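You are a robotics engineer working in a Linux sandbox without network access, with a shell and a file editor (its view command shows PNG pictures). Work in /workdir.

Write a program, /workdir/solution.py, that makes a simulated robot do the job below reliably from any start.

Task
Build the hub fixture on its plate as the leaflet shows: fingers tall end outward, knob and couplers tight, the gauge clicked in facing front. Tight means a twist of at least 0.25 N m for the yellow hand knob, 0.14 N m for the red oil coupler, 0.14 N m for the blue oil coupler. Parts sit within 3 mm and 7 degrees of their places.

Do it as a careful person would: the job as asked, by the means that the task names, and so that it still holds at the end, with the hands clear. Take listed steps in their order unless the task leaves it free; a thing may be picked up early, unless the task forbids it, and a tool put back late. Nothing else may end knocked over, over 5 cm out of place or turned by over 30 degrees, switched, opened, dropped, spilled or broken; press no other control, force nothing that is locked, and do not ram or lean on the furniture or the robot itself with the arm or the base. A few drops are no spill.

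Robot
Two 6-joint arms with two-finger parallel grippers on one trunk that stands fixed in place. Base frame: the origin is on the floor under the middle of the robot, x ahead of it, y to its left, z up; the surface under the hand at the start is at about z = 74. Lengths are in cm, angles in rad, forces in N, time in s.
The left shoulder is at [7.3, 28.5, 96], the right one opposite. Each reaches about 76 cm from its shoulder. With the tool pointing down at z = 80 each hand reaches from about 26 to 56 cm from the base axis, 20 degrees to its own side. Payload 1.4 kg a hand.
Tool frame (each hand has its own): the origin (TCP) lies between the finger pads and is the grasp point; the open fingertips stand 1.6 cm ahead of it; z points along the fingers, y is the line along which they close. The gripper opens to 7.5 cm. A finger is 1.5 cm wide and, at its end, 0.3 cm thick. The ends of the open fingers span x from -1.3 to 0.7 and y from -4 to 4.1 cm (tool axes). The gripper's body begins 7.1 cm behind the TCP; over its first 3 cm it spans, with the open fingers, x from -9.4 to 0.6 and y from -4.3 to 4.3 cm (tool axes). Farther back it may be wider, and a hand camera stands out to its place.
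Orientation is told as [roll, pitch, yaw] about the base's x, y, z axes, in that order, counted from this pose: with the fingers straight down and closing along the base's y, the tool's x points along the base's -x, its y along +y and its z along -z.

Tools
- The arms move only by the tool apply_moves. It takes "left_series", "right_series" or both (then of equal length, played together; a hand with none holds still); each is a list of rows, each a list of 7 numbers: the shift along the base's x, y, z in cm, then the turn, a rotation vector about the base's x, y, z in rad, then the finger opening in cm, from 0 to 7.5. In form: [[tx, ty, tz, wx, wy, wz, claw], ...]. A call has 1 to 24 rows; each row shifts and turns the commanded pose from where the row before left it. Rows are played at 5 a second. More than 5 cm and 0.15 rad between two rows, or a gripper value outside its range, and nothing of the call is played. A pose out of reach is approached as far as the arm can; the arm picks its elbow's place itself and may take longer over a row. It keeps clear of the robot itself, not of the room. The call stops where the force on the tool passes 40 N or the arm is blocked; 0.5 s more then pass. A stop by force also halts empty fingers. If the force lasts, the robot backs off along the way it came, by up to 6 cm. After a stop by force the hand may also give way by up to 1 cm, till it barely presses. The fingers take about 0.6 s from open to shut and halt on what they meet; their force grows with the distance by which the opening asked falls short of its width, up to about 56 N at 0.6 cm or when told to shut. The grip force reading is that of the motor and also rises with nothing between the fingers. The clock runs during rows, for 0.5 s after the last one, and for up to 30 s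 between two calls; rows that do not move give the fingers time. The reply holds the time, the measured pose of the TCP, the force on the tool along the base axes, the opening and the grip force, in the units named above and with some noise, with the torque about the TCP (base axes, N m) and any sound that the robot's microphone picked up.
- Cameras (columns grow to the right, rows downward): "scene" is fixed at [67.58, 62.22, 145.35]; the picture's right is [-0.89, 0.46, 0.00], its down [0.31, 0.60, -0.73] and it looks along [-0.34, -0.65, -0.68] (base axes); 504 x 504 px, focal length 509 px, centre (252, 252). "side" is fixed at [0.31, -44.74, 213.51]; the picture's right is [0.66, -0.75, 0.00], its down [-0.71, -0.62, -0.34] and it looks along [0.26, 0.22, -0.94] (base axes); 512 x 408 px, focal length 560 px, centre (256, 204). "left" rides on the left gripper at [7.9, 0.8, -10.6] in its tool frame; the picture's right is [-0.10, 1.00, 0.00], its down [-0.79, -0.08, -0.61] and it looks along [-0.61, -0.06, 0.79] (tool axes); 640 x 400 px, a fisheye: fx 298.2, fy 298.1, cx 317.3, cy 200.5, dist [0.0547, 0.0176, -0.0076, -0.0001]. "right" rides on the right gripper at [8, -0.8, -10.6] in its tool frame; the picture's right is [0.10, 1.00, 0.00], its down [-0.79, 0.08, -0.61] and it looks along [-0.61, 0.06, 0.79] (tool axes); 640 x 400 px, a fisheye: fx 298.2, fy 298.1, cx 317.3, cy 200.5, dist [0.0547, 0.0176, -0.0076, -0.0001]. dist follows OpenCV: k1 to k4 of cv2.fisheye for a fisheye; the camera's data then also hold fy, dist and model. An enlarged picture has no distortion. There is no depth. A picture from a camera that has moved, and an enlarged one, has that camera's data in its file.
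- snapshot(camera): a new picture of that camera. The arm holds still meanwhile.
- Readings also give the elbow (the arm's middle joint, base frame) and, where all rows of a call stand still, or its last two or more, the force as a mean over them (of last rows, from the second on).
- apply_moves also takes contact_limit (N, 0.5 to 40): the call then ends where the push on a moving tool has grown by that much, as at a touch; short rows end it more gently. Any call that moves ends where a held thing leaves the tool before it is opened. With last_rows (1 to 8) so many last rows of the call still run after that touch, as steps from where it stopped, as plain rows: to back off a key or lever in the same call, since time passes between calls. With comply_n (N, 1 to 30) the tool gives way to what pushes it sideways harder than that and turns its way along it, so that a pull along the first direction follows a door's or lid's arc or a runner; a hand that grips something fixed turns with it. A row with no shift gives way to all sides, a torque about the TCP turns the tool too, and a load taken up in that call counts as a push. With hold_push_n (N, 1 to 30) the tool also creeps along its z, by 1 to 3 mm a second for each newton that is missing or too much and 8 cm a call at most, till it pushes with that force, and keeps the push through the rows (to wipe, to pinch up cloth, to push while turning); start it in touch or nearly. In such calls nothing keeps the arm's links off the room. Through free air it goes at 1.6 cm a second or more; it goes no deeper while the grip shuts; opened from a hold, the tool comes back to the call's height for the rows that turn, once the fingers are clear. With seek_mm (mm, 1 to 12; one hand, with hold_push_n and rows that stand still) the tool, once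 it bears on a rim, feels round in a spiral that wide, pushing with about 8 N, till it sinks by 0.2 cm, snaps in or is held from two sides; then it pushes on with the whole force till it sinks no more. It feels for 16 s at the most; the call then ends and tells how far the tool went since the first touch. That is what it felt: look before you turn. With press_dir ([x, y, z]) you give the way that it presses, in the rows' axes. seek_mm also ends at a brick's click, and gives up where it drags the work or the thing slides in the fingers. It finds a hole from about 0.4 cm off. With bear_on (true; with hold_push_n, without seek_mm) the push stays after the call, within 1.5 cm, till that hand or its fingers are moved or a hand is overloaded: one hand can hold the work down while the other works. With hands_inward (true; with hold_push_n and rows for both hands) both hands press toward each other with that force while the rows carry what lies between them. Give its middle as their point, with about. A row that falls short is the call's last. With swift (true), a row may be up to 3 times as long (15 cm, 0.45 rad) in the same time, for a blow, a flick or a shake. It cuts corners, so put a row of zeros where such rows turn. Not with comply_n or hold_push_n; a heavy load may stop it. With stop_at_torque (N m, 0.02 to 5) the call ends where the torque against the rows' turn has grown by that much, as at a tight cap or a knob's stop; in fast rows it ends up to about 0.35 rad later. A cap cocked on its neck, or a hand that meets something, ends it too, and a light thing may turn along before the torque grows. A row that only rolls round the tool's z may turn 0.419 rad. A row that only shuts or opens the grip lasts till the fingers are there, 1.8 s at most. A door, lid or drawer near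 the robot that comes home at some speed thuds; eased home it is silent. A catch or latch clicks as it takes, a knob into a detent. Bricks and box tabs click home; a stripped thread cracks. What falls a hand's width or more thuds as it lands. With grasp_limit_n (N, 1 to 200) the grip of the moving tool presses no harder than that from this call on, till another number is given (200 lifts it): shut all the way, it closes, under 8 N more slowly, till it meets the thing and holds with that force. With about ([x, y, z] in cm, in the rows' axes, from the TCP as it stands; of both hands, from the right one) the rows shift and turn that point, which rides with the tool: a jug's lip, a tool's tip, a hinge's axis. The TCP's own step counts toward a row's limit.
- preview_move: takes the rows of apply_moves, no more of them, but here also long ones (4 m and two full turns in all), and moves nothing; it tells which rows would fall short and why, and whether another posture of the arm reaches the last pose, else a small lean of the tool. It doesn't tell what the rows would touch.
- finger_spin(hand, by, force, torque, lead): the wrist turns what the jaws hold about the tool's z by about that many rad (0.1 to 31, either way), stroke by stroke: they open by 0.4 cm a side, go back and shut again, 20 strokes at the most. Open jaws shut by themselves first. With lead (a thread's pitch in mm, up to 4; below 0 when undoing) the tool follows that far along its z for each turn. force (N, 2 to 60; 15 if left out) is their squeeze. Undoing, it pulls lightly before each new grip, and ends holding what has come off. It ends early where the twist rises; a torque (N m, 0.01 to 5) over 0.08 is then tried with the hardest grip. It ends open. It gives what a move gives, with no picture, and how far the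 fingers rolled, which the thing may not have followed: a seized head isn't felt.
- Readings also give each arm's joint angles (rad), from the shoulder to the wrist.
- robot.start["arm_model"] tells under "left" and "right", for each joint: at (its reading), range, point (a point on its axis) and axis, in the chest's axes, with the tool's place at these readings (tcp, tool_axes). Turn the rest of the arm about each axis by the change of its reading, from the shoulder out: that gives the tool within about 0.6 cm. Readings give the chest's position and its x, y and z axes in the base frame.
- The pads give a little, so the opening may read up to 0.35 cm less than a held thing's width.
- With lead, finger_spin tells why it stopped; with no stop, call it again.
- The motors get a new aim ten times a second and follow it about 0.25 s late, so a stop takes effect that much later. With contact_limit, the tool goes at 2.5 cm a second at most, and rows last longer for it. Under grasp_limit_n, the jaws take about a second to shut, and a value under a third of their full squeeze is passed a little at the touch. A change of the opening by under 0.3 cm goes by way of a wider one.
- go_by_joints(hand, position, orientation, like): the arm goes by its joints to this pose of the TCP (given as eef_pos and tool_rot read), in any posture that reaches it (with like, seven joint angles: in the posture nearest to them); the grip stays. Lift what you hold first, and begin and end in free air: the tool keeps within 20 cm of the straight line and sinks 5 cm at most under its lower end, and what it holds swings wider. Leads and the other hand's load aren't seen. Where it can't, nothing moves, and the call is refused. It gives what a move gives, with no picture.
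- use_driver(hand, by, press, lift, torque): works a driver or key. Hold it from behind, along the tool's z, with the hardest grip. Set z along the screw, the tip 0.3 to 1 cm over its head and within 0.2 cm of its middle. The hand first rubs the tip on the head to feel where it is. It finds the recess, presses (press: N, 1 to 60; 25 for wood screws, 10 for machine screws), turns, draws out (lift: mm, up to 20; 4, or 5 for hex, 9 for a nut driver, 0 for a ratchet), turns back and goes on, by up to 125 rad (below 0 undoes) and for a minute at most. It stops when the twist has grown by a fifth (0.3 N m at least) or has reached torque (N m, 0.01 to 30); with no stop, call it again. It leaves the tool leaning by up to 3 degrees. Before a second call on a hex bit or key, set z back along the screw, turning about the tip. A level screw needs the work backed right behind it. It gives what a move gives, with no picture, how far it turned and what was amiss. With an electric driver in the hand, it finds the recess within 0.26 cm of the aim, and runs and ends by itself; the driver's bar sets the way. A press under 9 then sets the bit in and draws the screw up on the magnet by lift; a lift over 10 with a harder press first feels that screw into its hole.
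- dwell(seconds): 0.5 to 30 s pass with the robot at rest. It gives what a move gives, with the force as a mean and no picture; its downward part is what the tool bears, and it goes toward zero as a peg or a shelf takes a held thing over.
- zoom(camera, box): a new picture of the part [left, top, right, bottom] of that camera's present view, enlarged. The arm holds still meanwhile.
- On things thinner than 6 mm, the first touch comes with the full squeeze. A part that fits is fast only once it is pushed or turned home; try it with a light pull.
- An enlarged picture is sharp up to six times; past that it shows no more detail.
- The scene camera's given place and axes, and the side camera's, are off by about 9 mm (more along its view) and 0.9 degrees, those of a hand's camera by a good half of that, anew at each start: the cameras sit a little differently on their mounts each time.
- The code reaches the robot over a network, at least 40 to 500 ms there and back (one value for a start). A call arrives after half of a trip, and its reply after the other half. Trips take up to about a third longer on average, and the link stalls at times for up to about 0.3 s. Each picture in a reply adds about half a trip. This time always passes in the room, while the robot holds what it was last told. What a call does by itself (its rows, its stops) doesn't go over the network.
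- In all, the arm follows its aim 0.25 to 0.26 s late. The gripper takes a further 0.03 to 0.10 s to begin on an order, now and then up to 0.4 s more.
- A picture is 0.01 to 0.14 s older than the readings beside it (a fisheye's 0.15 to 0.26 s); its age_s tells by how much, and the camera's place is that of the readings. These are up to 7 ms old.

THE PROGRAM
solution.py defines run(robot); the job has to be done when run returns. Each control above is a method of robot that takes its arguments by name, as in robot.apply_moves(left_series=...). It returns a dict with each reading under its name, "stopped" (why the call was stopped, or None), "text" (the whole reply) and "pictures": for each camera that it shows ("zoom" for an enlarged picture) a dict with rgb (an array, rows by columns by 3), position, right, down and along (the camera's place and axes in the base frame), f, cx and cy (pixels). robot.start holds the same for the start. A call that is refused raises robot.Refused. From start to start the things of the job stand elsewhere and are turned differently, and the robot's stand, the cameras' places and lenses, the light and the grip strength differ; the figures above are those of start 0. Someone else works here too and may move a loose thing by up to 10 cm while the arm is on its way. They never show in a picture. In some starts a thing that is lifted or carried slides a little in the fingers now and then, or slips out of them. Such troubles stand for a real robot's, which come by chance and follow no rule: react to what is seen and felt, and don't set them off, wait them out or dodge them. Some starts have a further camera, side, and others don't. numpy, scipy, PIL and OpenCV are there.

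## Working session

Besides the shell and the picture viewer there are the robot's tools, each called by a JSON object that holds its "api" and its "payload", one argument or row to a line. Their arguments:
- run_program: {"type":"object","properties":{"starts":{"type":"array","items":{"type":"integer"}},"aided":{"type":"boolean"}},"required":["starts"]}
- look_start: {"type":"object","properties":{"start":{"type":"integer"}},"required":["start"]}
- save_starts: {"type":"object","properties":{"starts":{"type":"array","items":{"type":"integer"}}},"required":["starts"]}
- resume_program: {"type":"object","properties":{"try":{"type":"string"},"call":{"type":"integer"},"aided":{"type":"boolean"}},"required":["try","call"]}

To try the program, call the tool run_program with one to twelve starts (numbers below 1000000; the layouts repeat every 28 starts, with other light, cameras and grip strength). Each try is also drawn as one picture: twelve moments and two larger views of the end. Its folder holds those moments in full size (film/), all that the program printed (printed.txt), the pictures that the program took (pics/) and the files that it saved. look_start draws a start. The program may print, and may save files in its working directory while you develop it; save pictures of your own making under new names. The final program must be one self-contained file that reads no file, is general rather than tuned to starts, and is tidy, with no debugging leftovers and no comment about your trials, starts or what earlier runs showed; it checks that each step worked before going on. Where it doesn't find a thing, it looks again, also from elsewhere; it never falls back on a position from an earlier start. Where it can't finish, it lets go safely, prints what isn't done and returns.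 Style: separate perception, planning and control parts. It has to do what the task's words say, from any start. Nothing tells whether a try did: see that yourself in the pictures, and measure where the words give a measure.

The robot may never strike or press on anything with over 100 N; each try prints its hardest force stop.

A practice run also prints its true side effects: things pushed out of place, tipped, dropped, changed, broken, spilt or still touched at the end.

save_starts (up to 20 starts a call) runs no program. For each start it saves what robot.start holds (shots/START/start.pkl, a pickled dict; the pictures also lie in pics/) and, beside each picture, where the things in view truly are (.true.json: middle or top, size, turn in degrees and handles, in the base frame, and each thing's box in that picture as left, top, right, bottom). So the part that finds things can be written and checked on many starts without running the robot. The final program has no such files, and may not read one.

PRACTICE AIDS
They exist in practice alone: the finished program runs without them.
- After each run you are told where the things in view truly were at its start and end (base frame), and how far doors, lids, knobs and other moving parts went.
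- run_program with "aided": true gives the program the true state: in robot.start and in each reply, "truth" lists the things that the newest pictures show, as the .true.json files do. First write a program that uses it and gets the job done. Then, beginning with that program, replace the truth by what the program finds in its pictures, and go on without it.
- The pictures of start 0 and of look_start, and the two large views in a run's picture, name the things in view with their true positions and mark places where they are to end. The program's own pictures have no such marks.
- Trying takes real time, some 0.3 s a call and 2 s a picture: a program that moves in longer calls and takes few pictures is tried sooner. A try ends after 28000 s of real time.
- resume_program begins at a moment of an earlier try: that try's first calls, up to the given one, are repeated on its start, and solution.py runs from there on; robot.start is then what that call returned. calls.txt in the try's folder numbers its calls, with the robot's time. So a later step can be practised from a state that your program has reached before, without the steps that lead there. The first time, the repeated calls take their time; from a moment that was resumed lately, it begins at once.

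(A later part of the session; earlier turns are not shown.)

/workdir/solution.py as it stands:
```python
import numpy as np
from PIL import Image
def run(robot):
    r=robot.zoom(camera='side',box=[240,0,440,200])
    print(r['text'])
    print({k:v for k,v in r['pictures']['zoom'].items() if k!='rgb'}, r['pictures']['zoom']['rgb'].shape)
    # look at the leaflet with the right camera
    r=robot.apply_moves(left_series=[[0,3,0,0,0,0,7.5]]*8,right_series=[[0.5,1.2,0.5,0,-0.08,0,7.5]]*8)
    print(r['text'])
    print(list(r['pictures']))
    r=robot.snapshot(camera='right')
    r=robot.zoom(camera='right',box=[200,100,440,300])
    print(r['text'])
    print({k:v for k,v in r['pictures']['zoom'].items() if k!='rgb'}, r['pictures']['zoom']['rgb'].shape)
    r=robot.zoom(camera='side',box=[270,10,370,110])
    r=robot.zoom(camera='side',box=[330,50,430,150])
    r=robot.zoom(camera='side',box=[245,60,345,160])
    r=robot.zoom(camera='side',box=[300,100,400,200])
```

View /workdir/w/a.png

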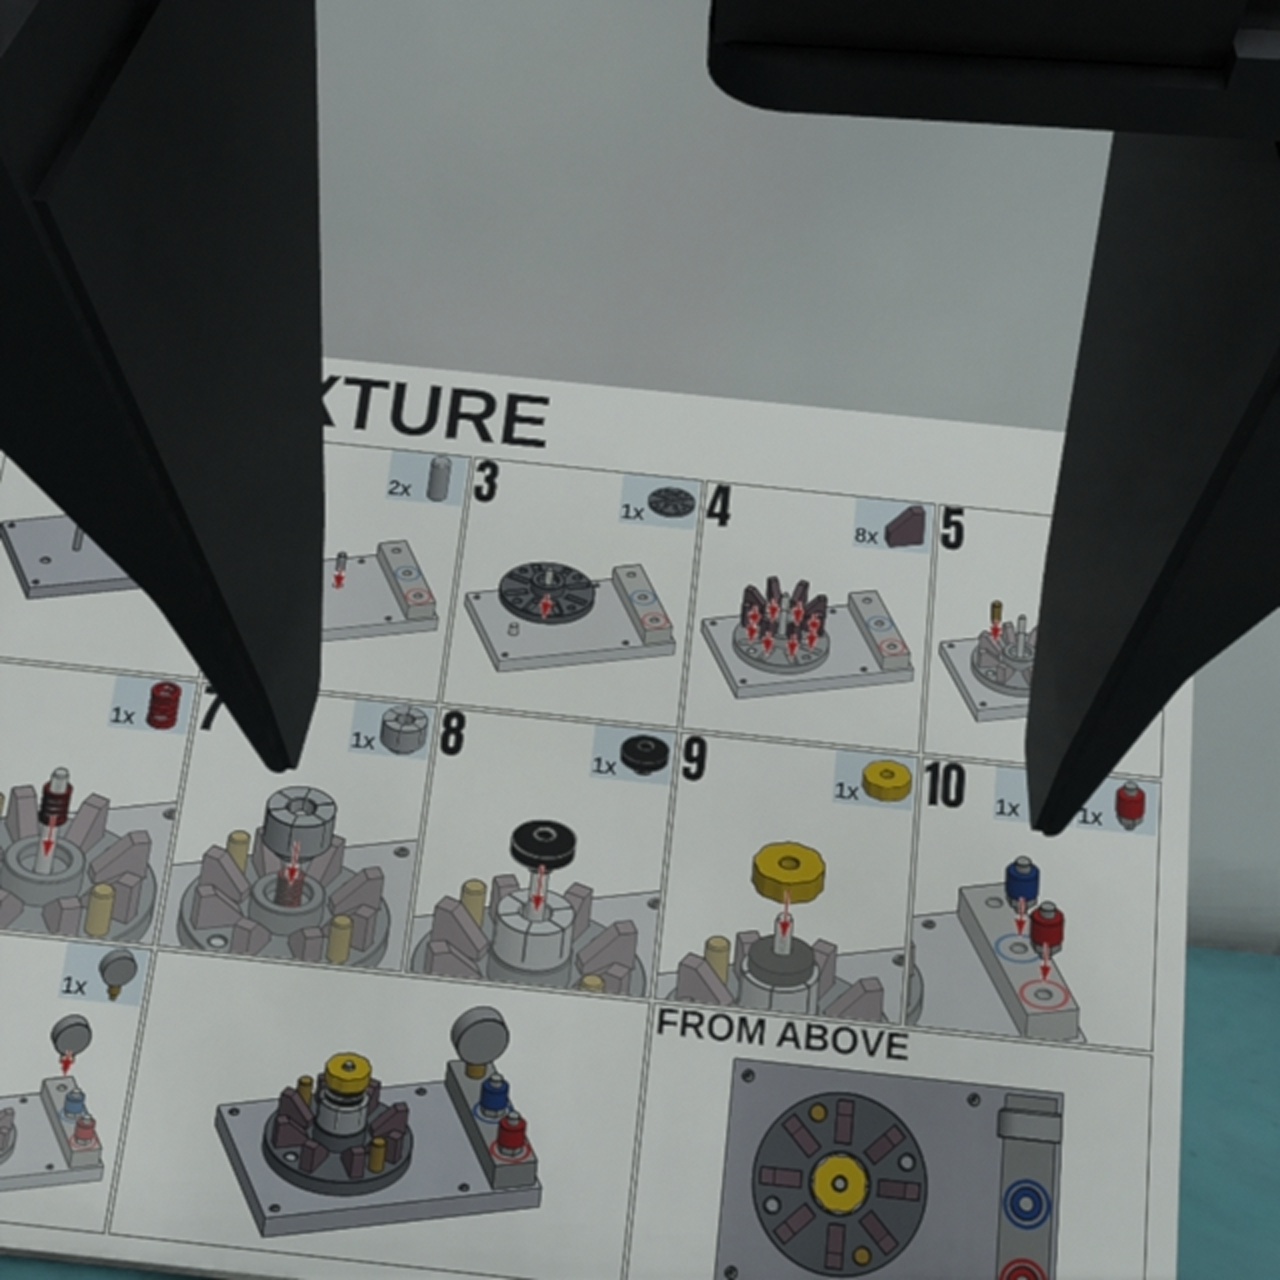

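View /workdir/w/b.png

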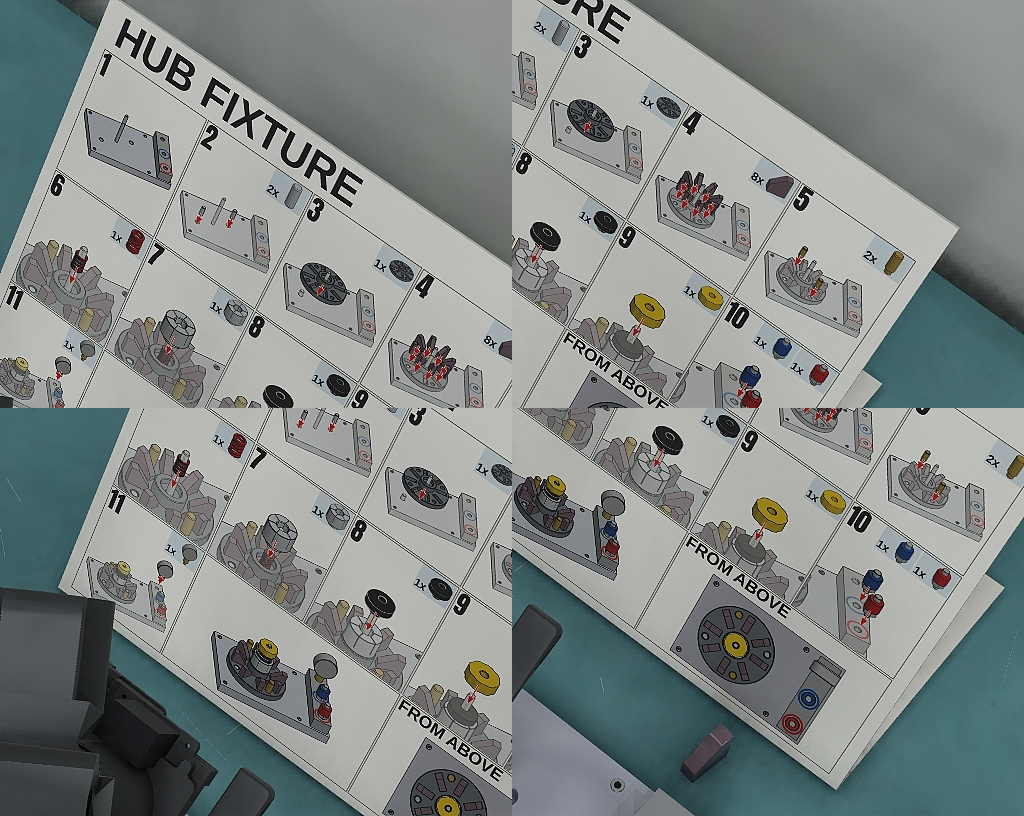

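```bash
cd /workdir; cat > w/stat.py <<'E'
import json,glob,pickle,numpy as np,cv2
from PIL import Image,ImageDraw
W=Image.new('RGB',(7*280,4*200),'white');D=ImageDraw.Draw(W)
col={'steel dowel':'gray','brass stop pin':'orange','grey fixture body':'blue','rest finger':'purple','red spring':'red','slotted collet':'cyan','black spreader cone':'black'}
allp={}
for i in range(28):
    T={}
    for f in glob.glob(f'shots/{i}/pics/*.true.json'):
        for t in json.load(open(f))['things']:
            T[(t['name'],tuple(t['centre']))]=t
    s=pickle.load(open(f'shots/{i}/start.pkl','rb'))
    print(i,len(T),list(s['pictures']),s['left_eef_pos'],s['right_eef_pos'],{t['foot_top_z'][0] for t in T.values()},{t['tilt'] for t in T.values()}, s['chest position'], round(s['pictures']['left']['f']),round(s['pictures']['right']['f']), [int(t['yaw']) for t in T.values() if t['name']=='rest finger'])
    ox,oy=(i%7)*280,(i//7)*200
    D.rectangle([ox,oy,ox+279,oy+199],outline='black');D.text((ox+3,oy+3),str(i),fill='black')
    for t in T.values():
        x,y,z=t['centre'];u=ox+130-y*2.5;v=oy+200-x*2.5;r=t['size'][0]*1.25
        D.ellipse([u-r,v-r,u+r,v+r],fill=col.get(t['name'],'green'))
        allp.setdefault(t['name'],[]).append(t['centre']+t['size'])
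W.save('w/lay.png')
for k,v in allp.items(): print(k,len(v),np.min(v,0),np.max(v,0))
E
python3 w/stat.py
```

```text
0 16 ['scene', 'right', 'left', 'side'] [27.4, 1.36, 100.82] [31.81, -23.39, 100.71] {74.0} {0} [0.01, -0.0, 96.0] 298 298 [1, -18, 3, -32, -10, -26, 16, -27]
1 16 ['scene', 'right', 'left', 'side'] [27.28, 2.21, 100.82] [30.06, -35.2, 100.68] {74.0} {0} [0.01, 0.0, 96.01] 298 298 [28, 9, -37, 12, 27, -5, 8, 36]
2 16 ['scene', 'right', 'left', 'side'] [25.78, 8.71, 100.78] [24.95, -48.1, 100.53] {74.0} {0} [-0.01, 0.02, 95.98] 298 298 [-6, -36, 6, 9, 11, -10, 19, -18]
3 16 ['scene', 'right', 'left', 'side'] [27.23, 1.88, 100.88] [28.67, -27.12, 103.08] {74.0} {0} [-0.01, -0.0, 95.98] 298 298 [15, 3, 2, 28, -32, -5, -4, 13]
4 16 ['scene', 'right', 'left', 'side'] [25.76, 8.62, 100.78] [26.37, -46.41, 100.47] {74.0} {0} [-0.02, -0.0, 96.01] 298 298 [22, 2, 41, 44, 20, -6, 35, -27]
5 16 ['scene', 'right', 'left', 'side'] [28.5, 17.17, 100.79] [28.87, -42.03, 100.46] {74.0} {0} [-0.01, -0.0, 96.01] 298 298 [7, -33, 6, 27, 23, 31, 1, -25]
6 16 ['scene', 'right', 'left', 'side'] [30.83, 30.16, 100.62] [30.78, -35.99, 100.63] {74.0} {0} [-0.0, -0.01, 96.01] 298 298 [27, -28, -12, -2, 7, -23, -15, 35]
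7 16 ['scene', 'right', 'left', 'side'] [26.35, 7.56, 100.75] [30.21, -15.24, 101.09] {74.0} {0} [0.01, -0.01, 96.0] 298 298 [15, -36, -14, 42, -16, 4, 40, -4]
8 16 ['scene', 'right', 'left', 'side'] [26.7, 6.26, 100.77] [32.71, -22.14, 100.74] {74.0} {0} [-0.01, 0.01, 96.01] 298 298 [-29, -3, -16, 13, 3, -10, -12, 2]
9 16 ['scene', 'right', 'left', 'side'] [27.31, 3.09, 100.83] [29.18, -26.48, 103.36] {74.0} {0} [0.0, -0.0, 96.01] 298 298 [13, -35, 13, 3, 9, 5, -31, -12]
10 16 ['scene', 'right', 'left', 'side'] [27.1, 1.72, 100.89] [19.17, -52.67, 100.75] {74.0} {0} [0.01, -0.01, 96.0] 298 298 [-18, 34, 24, 22, -10, -18, 15, -30]
11 16 ['scene', 'right', 'left', 'side'] [27.15, 1.74, 100.88] [17.79, -52.93, 100.64] {74.0} {0} [0.0, -0.01, 96.0] 298 298 [8, 4, 37, -6, 25, 9, 28, -17]
12 16 ['scene', 'right', 'left', 'side'] [26.79, 4.74, 100.83] [29.15, -16.24, 100.61] {74.0} {0} [-0.01, -0.01, 96.01] 298 298 [18, -1, -18, 22, -6, -37, -30, -18]
13 16 ['scene', 'right', 'left', 'side'] [25.42, 47.07, 100.5] [30.46, -13.94, 100.73] {74.0} {0} [0.01, 0.01, 96.01] 298 298 [1, -2, -11, -9, 15, 17, -11, 44]
14 16 ['scene', 'right', 'left', 'side'] [26.87, 5.58, 100.83] [30.11, -15.49, 101.11] {74.0} {0} [0.02, -0.01, 96.0] 298 298 [32, 1, -10, 35, 13, -18, -6, -10]
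15 16 ['scene', 'right', 'left', 'side'] [26.72, 6.45, 100.77] [22.09, -50.63, 100.56] {74.0} {0} [0.01, 0.0, 96.01] 298 298 [35, 1, 10, -28, 34, -7, 11, 17]
16 16 ['scene', 'right', 'left', 'side'] [30.64, 30.28, 100.67] [28.06, -27.66, 100.67] {73.7, 74.0} {0, 90} [0.01, -0.0, 95.99] 298 298 [-23, 23, -17, 14, 20, 24, -14, 7]
17 16 ['scene', 'right', 'left', 'side'] [30.56, 29.99, 100.59] [31.85, -36.82, 100.64] {74.0} {0} [0.01, -0.0, 96.01] 298 298 [1, -32, 21, 3, 32, -29, 34, 7]
18 16 ['scene', 'right', 'left', 'side'] [26.64, 5.75, 100.85] [29.9, -14.76, 100.7] {74.0} {0} [0.01, -0.02, 96.0] 298 298 [-2, -5, 13, -21, -23, 5, 35, 39]
19 16 ['scene', 'right', 'left', 'side'] [27.3, 44.88, 100.67] [25.18, -47.71, 100.65] {74.0} {0} [0.0, 0.01, 95.99] 298 298 [23, -35, 39, 9, 23, -20, -29, 40]
20 16 ['scene', 'right', 'left', 'side'] [27.33, 1.32, 100.83] [17.99, -52.83, 100.63] {74.0} {0} [0.01, -0.01, 95.97] 298 298 [24, 29, -5, -1, 10, 17, -33, -35]
21 16 ['scene', 'right', 'left', 'side'] [28.98, 16.56, 100.67] [28.38, -43.55, 100.51] {74.0} {0} [-0.01, -0.01, 96.0] 298 298 [-17, -38, -4, -6, 29, 10, -1, -27]
22 16 ['scene', 'right', 'left', 'side'] [27.16, 1.91, 100.88] [29.54, -30.98, 100.67] {74.0} {0} [-0.02, 0.0, 96.0] 298 298 [2, -27, -10, 23, 3, 34, 12, -26]
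23 16 ['scene', 'right', 'left', 'side'] [27.09, 2.03, 100.91] [20.26, -51.65, 100.61] {74.0} {0} [0.01, 0.01, 96.0] 298 298 [-16, 33, 3, 44, -20, -11, -33, -7]
24 16 ['scene', 'right', 'left', 'side'] [26.55, 6.73, 100.74] [24.2, -48.75, 100.54] {74.0} {0} [-0.01, 0.0, 95.99] 298 298 [-18, 26, -12, -35, 37, 19, 38, 22]
25 16 ['scene', 'right', 'left', 'side'] [27.37, 1.67, 100.86] [21.3, -50.68, 100.79] {73.7, 74.0} {0, 90} [-0.01, 0.02, 95.99] 298 298 [-26, -20, 5, -17, -7, 15, 6, -15]
26 16 ['scene', 'right', 'left', 'side'] [30.63, 29.92, 100.57] [15.83, -53.8, 100.6] {74.0} {0} [-0.01, 0.0, 95.99] 298 298 [35, -36, 30, 13, 21, 9, -8, -12]
27 16 ['scene', 'right', 'left', 'side'] [27.23, 3.17, 100.84] [30.71, -24.63, 103.18] {74.0} {0} [-0.0, 0.01, 95.99] 298 298 [29, -28, 0, -6, 18, -8, 16, -26]
steel dowel 56 [ 16.8 -44.8  75.4   1.2   1.2   2.8] [71.1 39.6 75.4  1.2  1.2  2.8]
brass stop pin 56 [ 19.2 -55.9  74.7   1.4   1.4   3.7] [68.5 27.4 75.8  1.4  1.4  3.7]
grey fixture body 28 [42.  -4.4 75.6 13.6 13.6  3.2] [63.4 29.5 75.6 13.6 13.6  3.2]
rest finger 224 [ 26.5 -61.3  75.7   3.1   1.2   3.4] [68.9 -5.3 75.7  3.1  1.2  3.4]
red spring 28 [ 24.5 -26.5  75.1   1.7   1.7   2.2] [73.5 37.9 75.1  1.7  1.7  2.2]
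slotted collet 28 [ 24.2 -18.3  75.7   4.6   4.6   3.4] [62.2 35.3 75.7  4.6  4.6  3.4]
black spreader cone 28 [23.1 -9.5 75.2  3.8  3.8  2.4] [60.2 41.  75.2  3.8  3.8  2.4]
```

View /workdir/w/m_scene1.png

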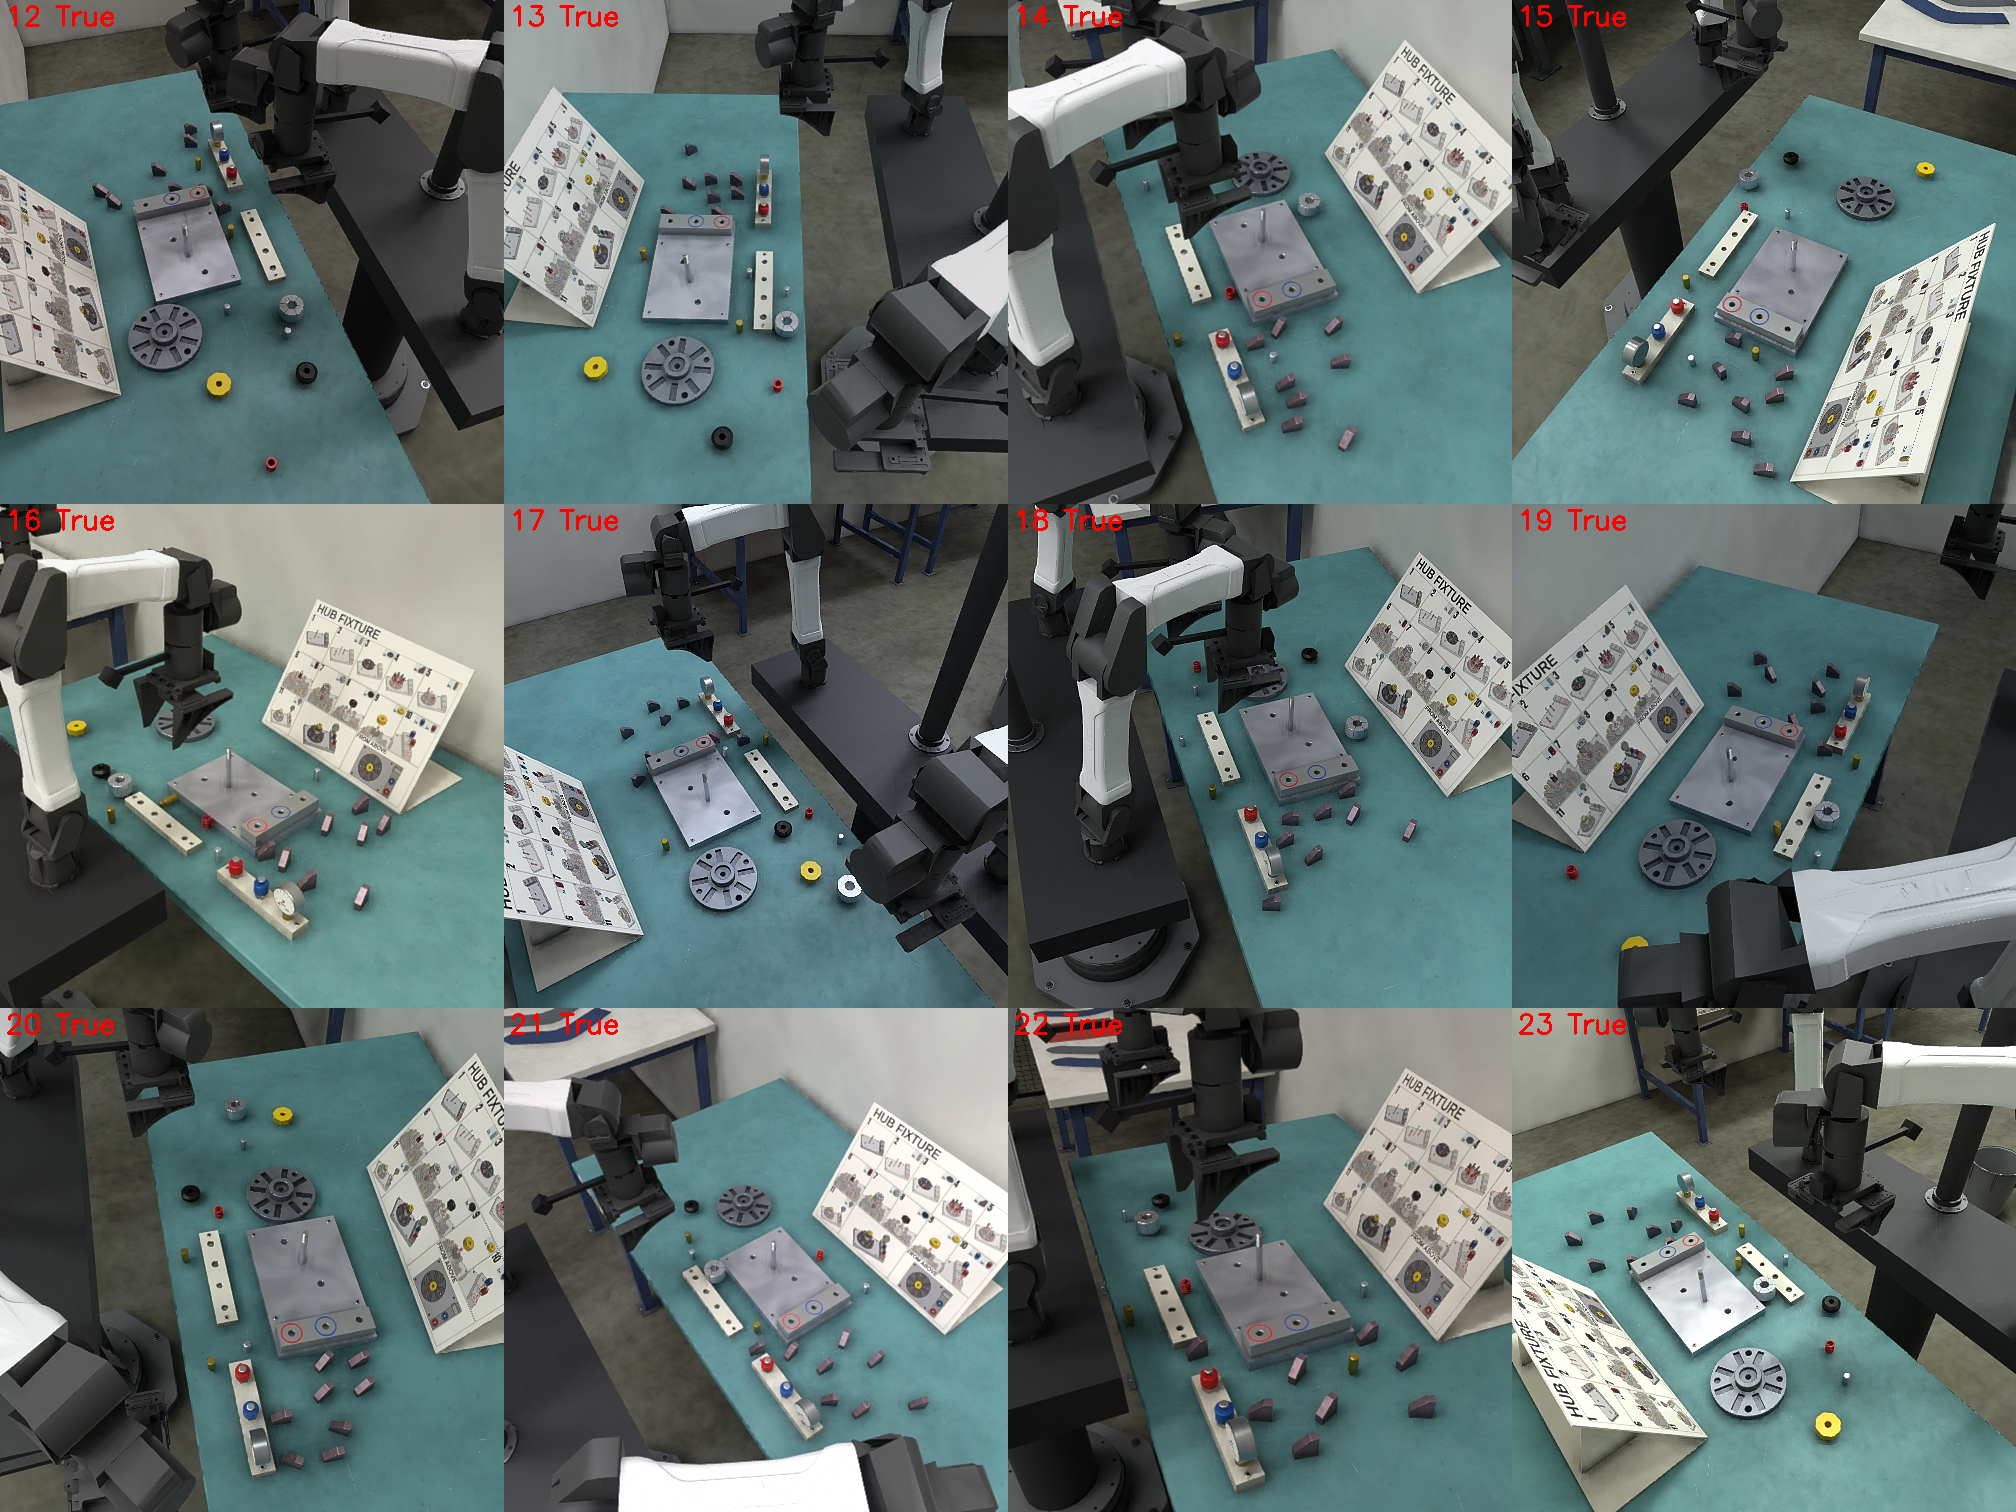

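View /workdir/w/lay.png

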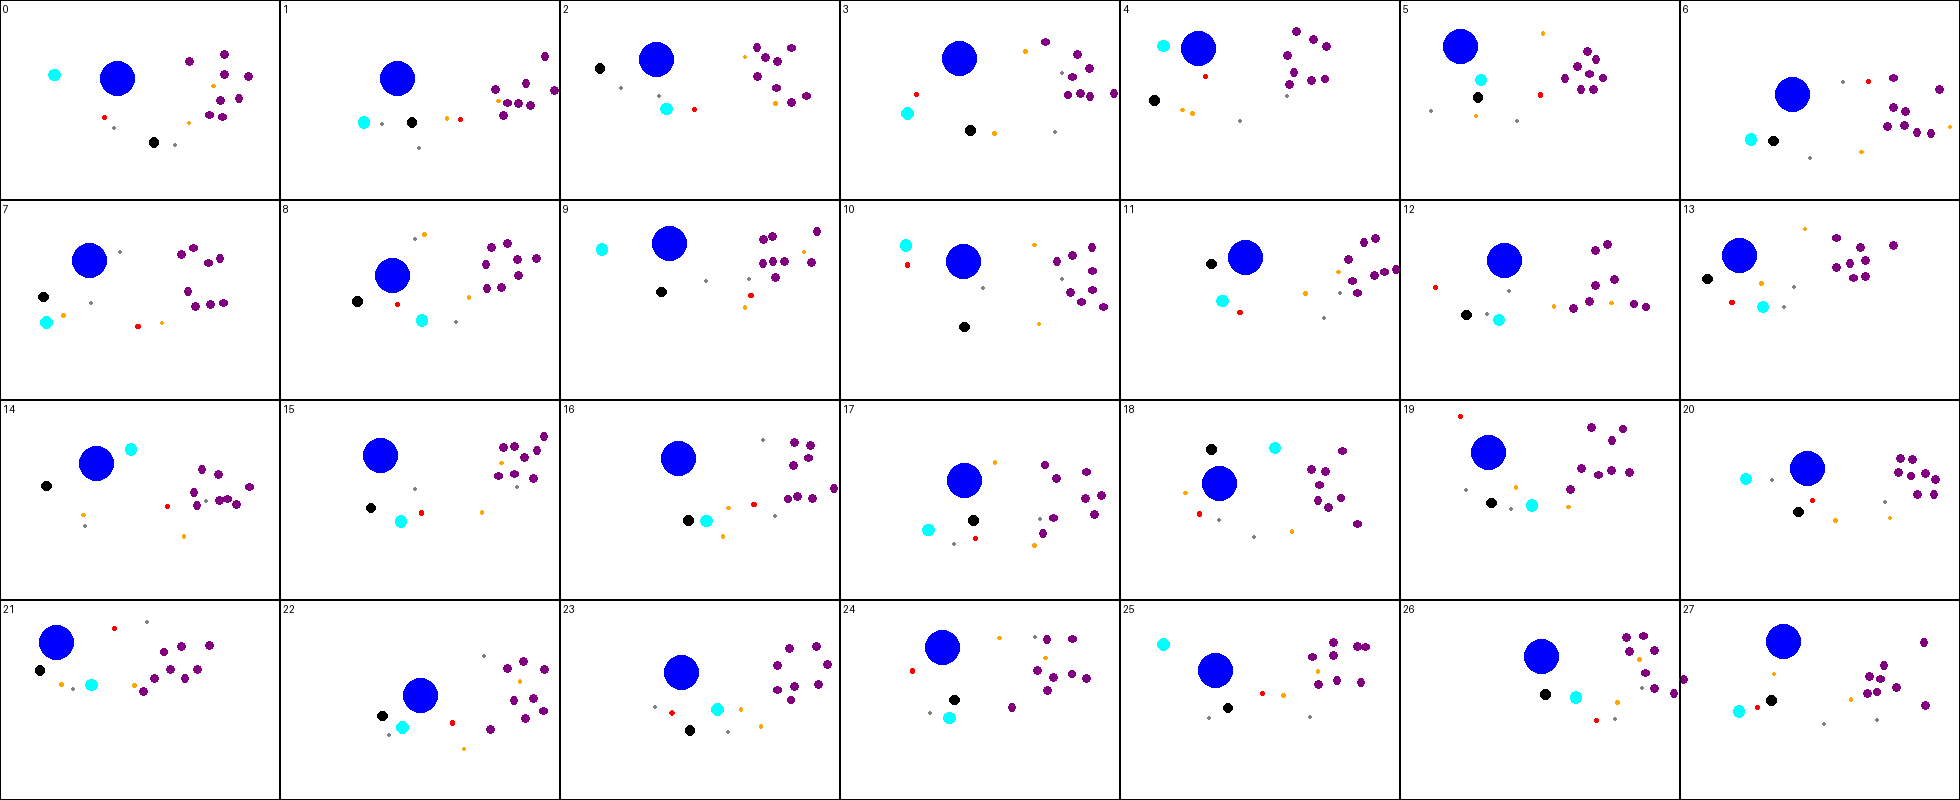

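```bash
cd /workdir; cat > w/stat2.py <<'E'
import json,glob,pickle,numpy as np
for i in range(28):
    T={}
    for f in glob.glob(f'shots/{i}/pics/*.true.json'):
        for t in json.load(open(f))['things']:
            T[(t['name'],tuple(t['centre']))]=t
    o=[]
    for t in T.values():
        c=np.array(t['centre'][:2]);dl=np.hypot(*(c-[6,30]));dr=np.hypot(*(c-[6,-30]))
        if min(dl,dr)>56 or min(dl,dr)<22 or t['tilt']: o.append((t['name'],t['centre'],round(dl),round(dr),t['tilt'],t['yaw']))
    print(i,o)
E
python3 w/stat2.py
```

```text
0 [('steel dowel', [22.0, -18.0, 75.4], 51, 20, 0, -93.0)]
1 [('rest finger', [57.4, -54.0, 75.7], 98, 57, 0, 36.0)]
2 []
3 [('steel dowel', [27.4, -33.8, 75.4], 67, 22, 0, 62.0), ('grey fixture body', [56.7, 4.2, 75.6], 57, 61, 0, -117.0), ('rest finger', [63.2, -30.3, 75.7], 83, 57, 0, -32.0)]
4 [('rest finger', [64.2, -25.4, 75.7], 80, 58, 0, -6.0), ('rest finger', [67.3, -18.5, 75.7], 78, 62, 0, 35.0)]
5 [('brass stop pin', [66.7, -5.2, 75.8], 70, 66, 0, -32.0)]
6 [('brass stop pin', [19.2, -20.5, 75.8], 52, 16, 0, 76.0), ('slotted collet', [24.2, 23.6, 75.7], 19, 57, 0, 11.0)]
7 [('steel dowel', [59.3, 3.9, 75.4], 59, 63, 0, 4.0)]
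8 [('steel dowel', [64.6, -1.8, 75.4], 67, 65, 0, -90.0), ('brass stop pin', [66.2, -5.7, 75.8], 70, 65, 0, -76.0), ('rest finger', [62.6, -38.9, 75.7], 89, 57, 0, -10.0)]
9 [('grey fixture body', [62.5, 8.1, 75.6], 61, 68, 0, -72.0), ('rest finger', [64.3, -29.5, 75.7], 83, 58, 0, -35.0), ('rest finger', [65.3, -33.1, 75.7], 87, 59, 0, 5.0), ('rest finger', [67.3, -50.8, 75.7], 101, 65, 0, -12.0)]
10 [('brass stop pin', [62.1, -25.7, 75.8], 79, 56, 0, 74.0), ('grey fixture body', [55.6, 2.7, 75.6], 57, 59, 0, 103.0), ('rest finger', [61.1, -48.8, 75.7], 96, 58, 0, 15.0), ('slotted collet', [61.9, 25.6, 75.7], 56, 79, 0, -166.0)]
11 [('grey fixture body', [57.1, 1.7, 75.6], 58, 60, 0, -120.0), ('rest finger', [63.0, -45.6, 75.7], 95, 59, 0, 9.0), ('rest finger', [64.7, -50.1, 75.7], 99, 62, 0, 28.0)]
12 [('rest finger', [62.1, -30.9, 75.7], 83, 56, 0, -30.0)]
13 [('brass stop pin', [68.5, 2.0, 75.8], 68, 70, 0, -152.0), ('rest finger', [64.8, -10.6, 75.7], 71, 62, 0, -2.0), ('rest finger', [61.9, -33.5, 75.7], 85, 56, 0, 44.0)]
14 [('brass stop pin', [25.4, -21.5, 75.8], 55, 21, 0, 57.0), ('slotted collet', [60.3, -0.3, 75.7], 62, 62, 0, 47.0)]
15 [('rest finger', [61.4, -41.9, 75.7], 91, 57, 0, 35.0), ('rest finger', [59.7, -50.8, 75.7], 97, 58, 0, 11.0), ('rest finger', [65.4, -53.6, 75.7], 103, 64, 0, 17.0)]
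16 [('brass stop pin', [36.8, -15.3, 74.7], 55, 34, 90, -90.0), ('steel dowel', [64.1, -29.1, 75.4], 83, 58, 0, -138.0), ('grey fixture body', [56.5, 4.7, 75.6], 56, 61, 0, 127.0), ('rest finger', [62.9, -41.7, 75.7], 92, 58, 0, -14.0), ('rest finger', [61.8, -48.3, 75.7], 96, 59, 0, 7.0)]
17 [('brass stop pin', [21.9, -25.8, 75.8], 58, 16, 0, 57.0), ('rest finger', [26.5, -29.2, 75.7], 63, 21, 0, 1.0)]
18 [('slotted collet', [60.8, -10.0, 75.7], 68, 58, 0, 50.0), ('black spreader cone', [60.2, 15.5, 75.2], 56, 71, 0, -101.0)]
19 [('rest finger', [68.9, -24.7, 75.7], 83, 63, 0, 23.0), ('rest finger', [63.7, -32.8, 75.7], 85, 58, 0, -29.0), ('rest finger', [68.4, -37.2, 75.7], 92, 63, 0, 40.0), ('red spring', [73.5, 27.9, 75.1], 68, 89, 0, -145.0)]
20 []
21 [('steel dowel', [71.1, -6.7, 75.4], 75, 69, 0, 25.0), ('grey fixture body', [63.0, 29.5, 75.6], 57, 82, 0, 90.0), ('rest finger', [61.4, -20.7, 75.7], 75, 56, 0, -1.0), ('red spring', [68.7, 6.3, 75.1], 67, 72, 0, -4.0)]
22 [('brass stop pin', [20.4, -21.5, 75.8], 53, 17, 0, 63.0)]
23 [('rest finger', [61.5, -50.6, 75.7], 98, 59, 0, -33.0)]
24 [('steel dowel', [65.4, -25.9, 75.4], 82, 60, 0, -60.0), ('brass stop pin', [64.9, -11.7, 75.8], 72, 62, 0, 165.0), ('grey fixture body', [61.0, 11.0, 75.6], 58, 69, 0, 11.0), ('rest finger', [64.1, -30.8, 75.7], 84, 58, 0, 19.0), ('rest finger', [64.4, -41.1, 75.7], 92, 59, 0, 38.0)]
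25 [('brass stop pin', [41.8, -13.3, 74.7], 56, 40, 90, 87.0), ('rest finger', [61.3, -43.1, 75.7], 92, 57, 0, 5.0), ('rest finger', [61.2, -46.3, 75.7], 94, 58, 0, -17.0), ('rest finger', [63.0, -33.5, 75.7], 85, 57, 0, 15.0), ('slotted collet', [62.2, 34.7, 75.7], 56, 86, 0, 123.0)]
26 [('grey fixture body', [57.4, -4.4, 75.6], 62, 57, 0, 51.0), ('rest finger', [64.9, -38.5, 75.7], 90, 60, 0, 21.0), ('rest finger', [59.7, -49.8, 75.7], 96, 57, 0, 9.0), ('rest finger', [65.6, -45.5, 75.7], 96, 62, 0, -8.0)]
27 [('grey fixture body', [63.4, 10.7, 75.6], 61, 70, 0, 178.0), ('rest finger', [63.0, -45.6, 75.7], 95, 59, 0, -26.0)]
```

```bash
cd /workdir; mkdir -p dev; cat > dev/base.py <<'E'
import numpy as np, cv2, pickle, time
from scipy.spatial.transform import Rotation as Rot
R0=np.diag([-1.,1.,-1.])
def rv(v): return Rot.from_rotvec(v).as_matrix()
def logR(R): return Rot.from_matrix(R).as_rotvec()
def read_R(rpy): return Rot.from_euler('xyz',rpy).as_matrix()@R0
def ori(yaw,pitch=0,roll=0): return rv([0,0,yaw])@rv([0,pitch,0])@rv([roll,0,0])@R0
class Hand:
    def __init__(s,robot,side):
        s.r=robot;s.side=side;s.last=robot.start
        s.p=np.array(robot.start[side+'_eef_pos'],float);s.R=read_R(robot.start[side+'_tool_rot']);s.claw=7.5
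    def go(s,p,R=None,claw=None,step=4.0,rest=0,**kw):
        R=s.R if R is None else R
        if claw is not None: s.claw=claw
        d=np.array(p,float)-s.p;w=logR(R@s.R.T)
        n=int(max(1,np.ceil(np.linalg.norm(d)/step),np.ceil(np.linalg.norm(w)/0.14)))
        rows=[[*(d/n),*(w/n),s.claw]]*n+[[0]*6+[s.claw]]*rest
        while rows:
            s.last=s.r.apply_moves(**{s.side+'_series':[list(map(float,x)) for x in rows[:24]]},**kw);rows=rows[24:]
        s.p=np.array(p,float);s.R=R
        return s.last
    def show(s,tag=''):
        l=s.last;k=s.side
        print(tag,'cmd',s.p.round(2),'err',(np.array(l[k+'_eef_pos'])-s.p).round(2),np.degrees(logR(read_R(l[k+'_tool_rot'])@s.R.T)).round(1),'F',l[k+'_ft_force'],'gap',l[k+'_finger_gap'],l[k+'_finger_force'],l['stopped'])
def fish(c,P):
    d=np.array(P,float)-c['position'];x,y,z=d@c['right'],d@c['down'],d@c['along']
    r=np.hypot(x,y);th=np.arctan2(r,z);k=c['dist'];td=th*(1+k[0]*th**2+k[1]*th**4+k[2]*th**6+k[3]*th**8)
    return c['cx']+c['f']*td*x/r,c['cy']+c['fy']*td*y/r
E
cat > dev/e1.py <<'E'
def run(robot):
    t0=time.time()
    import os; print(os.getcwd(), os.listdir('.'), os.cpu_count())
    L=Hand(robot,'left');H=Hand(robot,'right')
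    L.go([27,35,100],ori(0))
    log=[]
    def shot(h,boxes):
        r=robot.snapshot(camera=h.side)
        log.append((h.side,h.last,r['pictures'][h.side]))
        for b in boxes:
            r=robot.zoom(camera=h.side,box=b);log.append((h.side,h.last,r['pictures']['zoom']))
        print('time',time.time()-t0)
    print(r if (r:=None) else '')
    B=[[200,20,440,260]]
    H.go([44,-12,90],ori(0));H.show();shot(H,B)
    print({k:v for k,v in robot.snapshot(camera='right').items() if k!='pictures'})
    H.go([48,-12,92],ori(0,0.5));H.show();shot(H,[[160,40,480,360]])
    H.go([44,-20,86],ori(-0.8));H.show();shot(H,B)
    H.go([26,-32,88],ori(-1.5));H.show();shot(H,B)
    H.go([38,-34,82],ori(0));H.show();shot(H,B)
    # small steps
    for ax in range(3):
        for d in [0.1]*5+[-0.1]*7:
            p=H.p.copy();p[ax]+=d;H.go(p);H.show(f'ax{ax}')
    print('time',time.time()-t0)
    H.go(H.p,claw=1.2,rest=4);H.show();shot(H,[[260,110,380,230]])
    H.go([30,-35,100],ori(0),7.5)
    L.go([48,8,88],ori(-0.5));L.go([48,5,84],ori(-0.5));L.show();shot(L,B)
    L.go([50,30,81],ori(0));L.show();shot(L,B)
    L.go([41,22,81],ori(0));L.show();shot(L,B)
    L.go([32,9,81],ori(-0.6));L.show();shot(L,B)
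    L.go([25,-8,84],ori(-1.0));L.show();shot(L,B)
    pickle.dump(log,open('log.pkl','wb'))
E
cat dev/base.py dev/e1.py > solution.py
```

```text
(no output)
```

{"api": "run_program", "payload": {
  "starts": [0],
  "aided": true
}}

```text
start 0: the program ran to its end; ended at 56 s after 73 calls; force stops 0; side effects: none; picture: runs/004_start0/film.png
truly, at the start (base frame, cm): steel dowel middle [28.8, 6.6, 75.4], turned -17.0 degrees; brass stop pin middle [45.6, -33.4, 75.8], turned -6.0 degrees; steel dowel middle [22.0, -18.0, 75.4], turned -93.0 degrees; brass stop pin middle [30.8, -23.5, 75.8], turned 180.0 degrees; grey fixture body middle [48.6, 5.1, 75.6], turned -166.0 degrees; rest finger middle [34.0, -31.8, 75.7], turned 1.0 degrees; rest finger middle [33.2, -36.9, 75.7], turned -18.0 degrees; rest finger middle [39.8, -36.3, 75.7], turned 3.0 degrees; rest finger middle [40.5, -43.6, 75.7], turned -32.0 degrees; rest finger middle [55.4, -23.9, 75.7], turned -10.0 degrees; rest finger middle [50.1, -37.9, 75.7], turned -26.0 degrees; rest finger middle [58.2, -37.8, 75.7], turned 16.0 degrees; rest finger middle [49.3, -47.5, 75.7], turned -27.0 degrees; red spring middle [33.0, 10.3, 75.1], turned 8.0 degrees; slotted collet middle [50.1, 30.3, 75.7], turned 132.0 degrees; black spreader cone middle [23.1, -9.5, 75.2], turned -97.0 degrees
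truly, at the end (base frame, cm): steel dowel middle [28.8, 6.6, 75.4], turned -17.0 degrees; brass stop pin middle [45.6, -33.4, 75.8], turned -6.0 degrees; steel dowel middle [22.0, -18.0, 75.4], turned -93.0 degrees; brass stop pin middle [30.8, -23.5, 75.8], turned 180.0 degrees; grey fixture body middle [48.6, 5.1, 75.6], turned -166.0 degrees; rest finger middle [34.0, -31.8, 75.7], turned 1.0 degrees; rest finger middle [33.2, -36.9, 75.7], turned -18.0 degrees; rest finger middle [39.8, -36.3, 75.7], turned 3.0 degrees; rest finger middle [40.5, -43.6, 75.7], turned -32.0 degrees; rest finger middle [55.4, -23.9, 75.7], turned -10.0 degrees; rest finger middle [50.1, -37.9, 75.7], turned -26.0 degrees; rest finger middle [58.2, -37.8, 75.7], turned 16.0 degrees; rest finger middle [49.3, -47.5, 75.7], turned -27.0 degrees; red spring middle [33.0, 10.3, 75.1], turned 8.0 degrees; slotted collet middle [50.1, 30.3, 75.7], turned 132.0 degrees; black spreader cone middle [23.1, -9.5, 75.2], turned -97.0 degrees
ax1 cmd [ 37.8 -33.9  82. ] err [-3.39  0.09 -1.96] [  0.  -22.8   0. ] F [1.2, 0.2, -1.3] gap 7.53 0.2 None
ax1 cmd [ 37.8 -34.   82. ] err [-3.4   0.07 -1.96] [ -0.1 -22.8  -0. ] F [1.5, 1.2, -0.3] gap 7.53 0.0 None
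ax1 cmd [ 37.8 -34.1  82. ] err [-3.42  0.03 -1.96] [ -0.1 -22.8  -0.1] F [0.1, 0.0, -0.4] gap 7.53 0.0 None
ax1 cmd [ 37.8 -34.2  82. ] err [-3.41  0.03 -1.97] [ -0.1 -22.8  -0.1] F [0.5, 1.0, -0.5] gap 7.53 0.0 None
ax2 cmd [ 37.8 -34.2  82.1] err [-3.4   0.02 -2.04] [ -0.1 -22.8  -0.1] F [1.4, -0.3, -2.0] gap 7.53 0.1 None
ax2 cmd [ 37.8 -34.2  82.2] err [-3.45  0.   -2.14] [ -0.1 -22.7  -0.1] F [0.9, 0.7, -1.3] gap 7.53 0.1 None
ax2 cmd [ 37.8 -34.2  82.3] err [-3.48  0.   -2.14] [ -0.2 -22.8  -0.2] F [0.6, 1.0, -1.5] gap 7.53 0.1 None
ax2 cmd [ 37.8 -34.2  82.4] err [-3.52  0.02 -2.16] [ -0.1 -22.7  -0.1] F [0.5, 0.8, -1.8] gap 7.53 0.0 None
ax2 cmd [ 37.8 -34.2  82.5] err [-3.58  0.01 -2.26] [ -0.1 -22.5  -0.1] F [1.4, 0.6, -2.2] gap 7.53 0.1 None
ax2 cmd [ 37.8 -34.2  82.4] err [-3.58  0.   -2.15] [ -0.1 -22.6  -0.1] F [-0.2, 0.3, -1.2] gap 7.53 0.0 None
ax2 cmd [ 37.8 -34.2  82.3] err [-3.58  0.   -2.06] [ -0.1 -22.6  -0.1] F [0.7, 0.6, -1.6] gap 7.53 0.0 None
ax2 cmd [ 37.8 -34.2  82.2] err [-3.57  0.03 -1.96] [ -0.1 -22.6  -0.1] F [0.4, -0.5, -1.2] gap 7.53 0.1 None
ax2 cmd [ 37.8 -34.2  82.1] err [-3.56  0.   -1.87] [ -0.1 -22.6  -0.1] F [0.3, 1.0, -0.4] gap 7.53 0.1 None
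ax2 cmd [ 37.8 -34.2  82. ] err [-3.48 -0.02 -1.76] [ -0.1 -22.8  -0.1] F [0.6, -0.4, 0.9] gap 7.53 0.1 None
ax2 cmd [ 37.8 -34.2  81.9] err [-3.3   0.   -1.66] [ -0.2 -23.2  -0.2] F [0.5, -0.8, 1.9] gap 7.53 0.0 None
ax2 cmd [ 37.8 -34.2  81.8] err [-3.24 -0.02 -1.52] [ -0.3 -23.4  -0.1] F [0.3, 0.1, 1.6] gap 7.53 0.2 None
time 30.123420238494873
 cmd [ 37.8 -34.2  81.8] err [-3.11 -0.03 -1.52] [ -0.2 -23.7  -0.2] F [0.3, -0.5, 0.6] gap 1.21 0.1 None
time 33.12528419494629
 cmd [48.  5. 84.] err [-0.72  0.88  0.88] [-0.5 -0.7  0.7] F [-3.1, 2.1, -0.4] gap 7.51 0.0 None
time 37.52147340774536
 cmd [50. 30. 81.] err [-1.17  0.96  0.3 ] [0.3 0.5 1. ] F [-3.2, -0.7, -0.6] gap 7.51 0.1 None
time 40.52430200576782
 cmd [41. 22. 81.] err [-0.74  1.04 -0.16] [0.2 0.6 0.7] F [4.9, -1.1, -1.0] gap 7.51 0.0 None
time 43.30000042915344
 cmd [32.  9. 81.] err [-0.88  1.1   0.15] [-0.   0.5  1.5] F [3.4, -1.3, -0.9] gap 7.51 0.1 None
time 46.118473052978516
 cmd [25. -8. 84.] err [-0.78  0.9   0.66] [-0.7  0.   1.1] F [-2.0, 5.5, -0.1] gap 7.51 0.0 None
time 48.99371886253357
```

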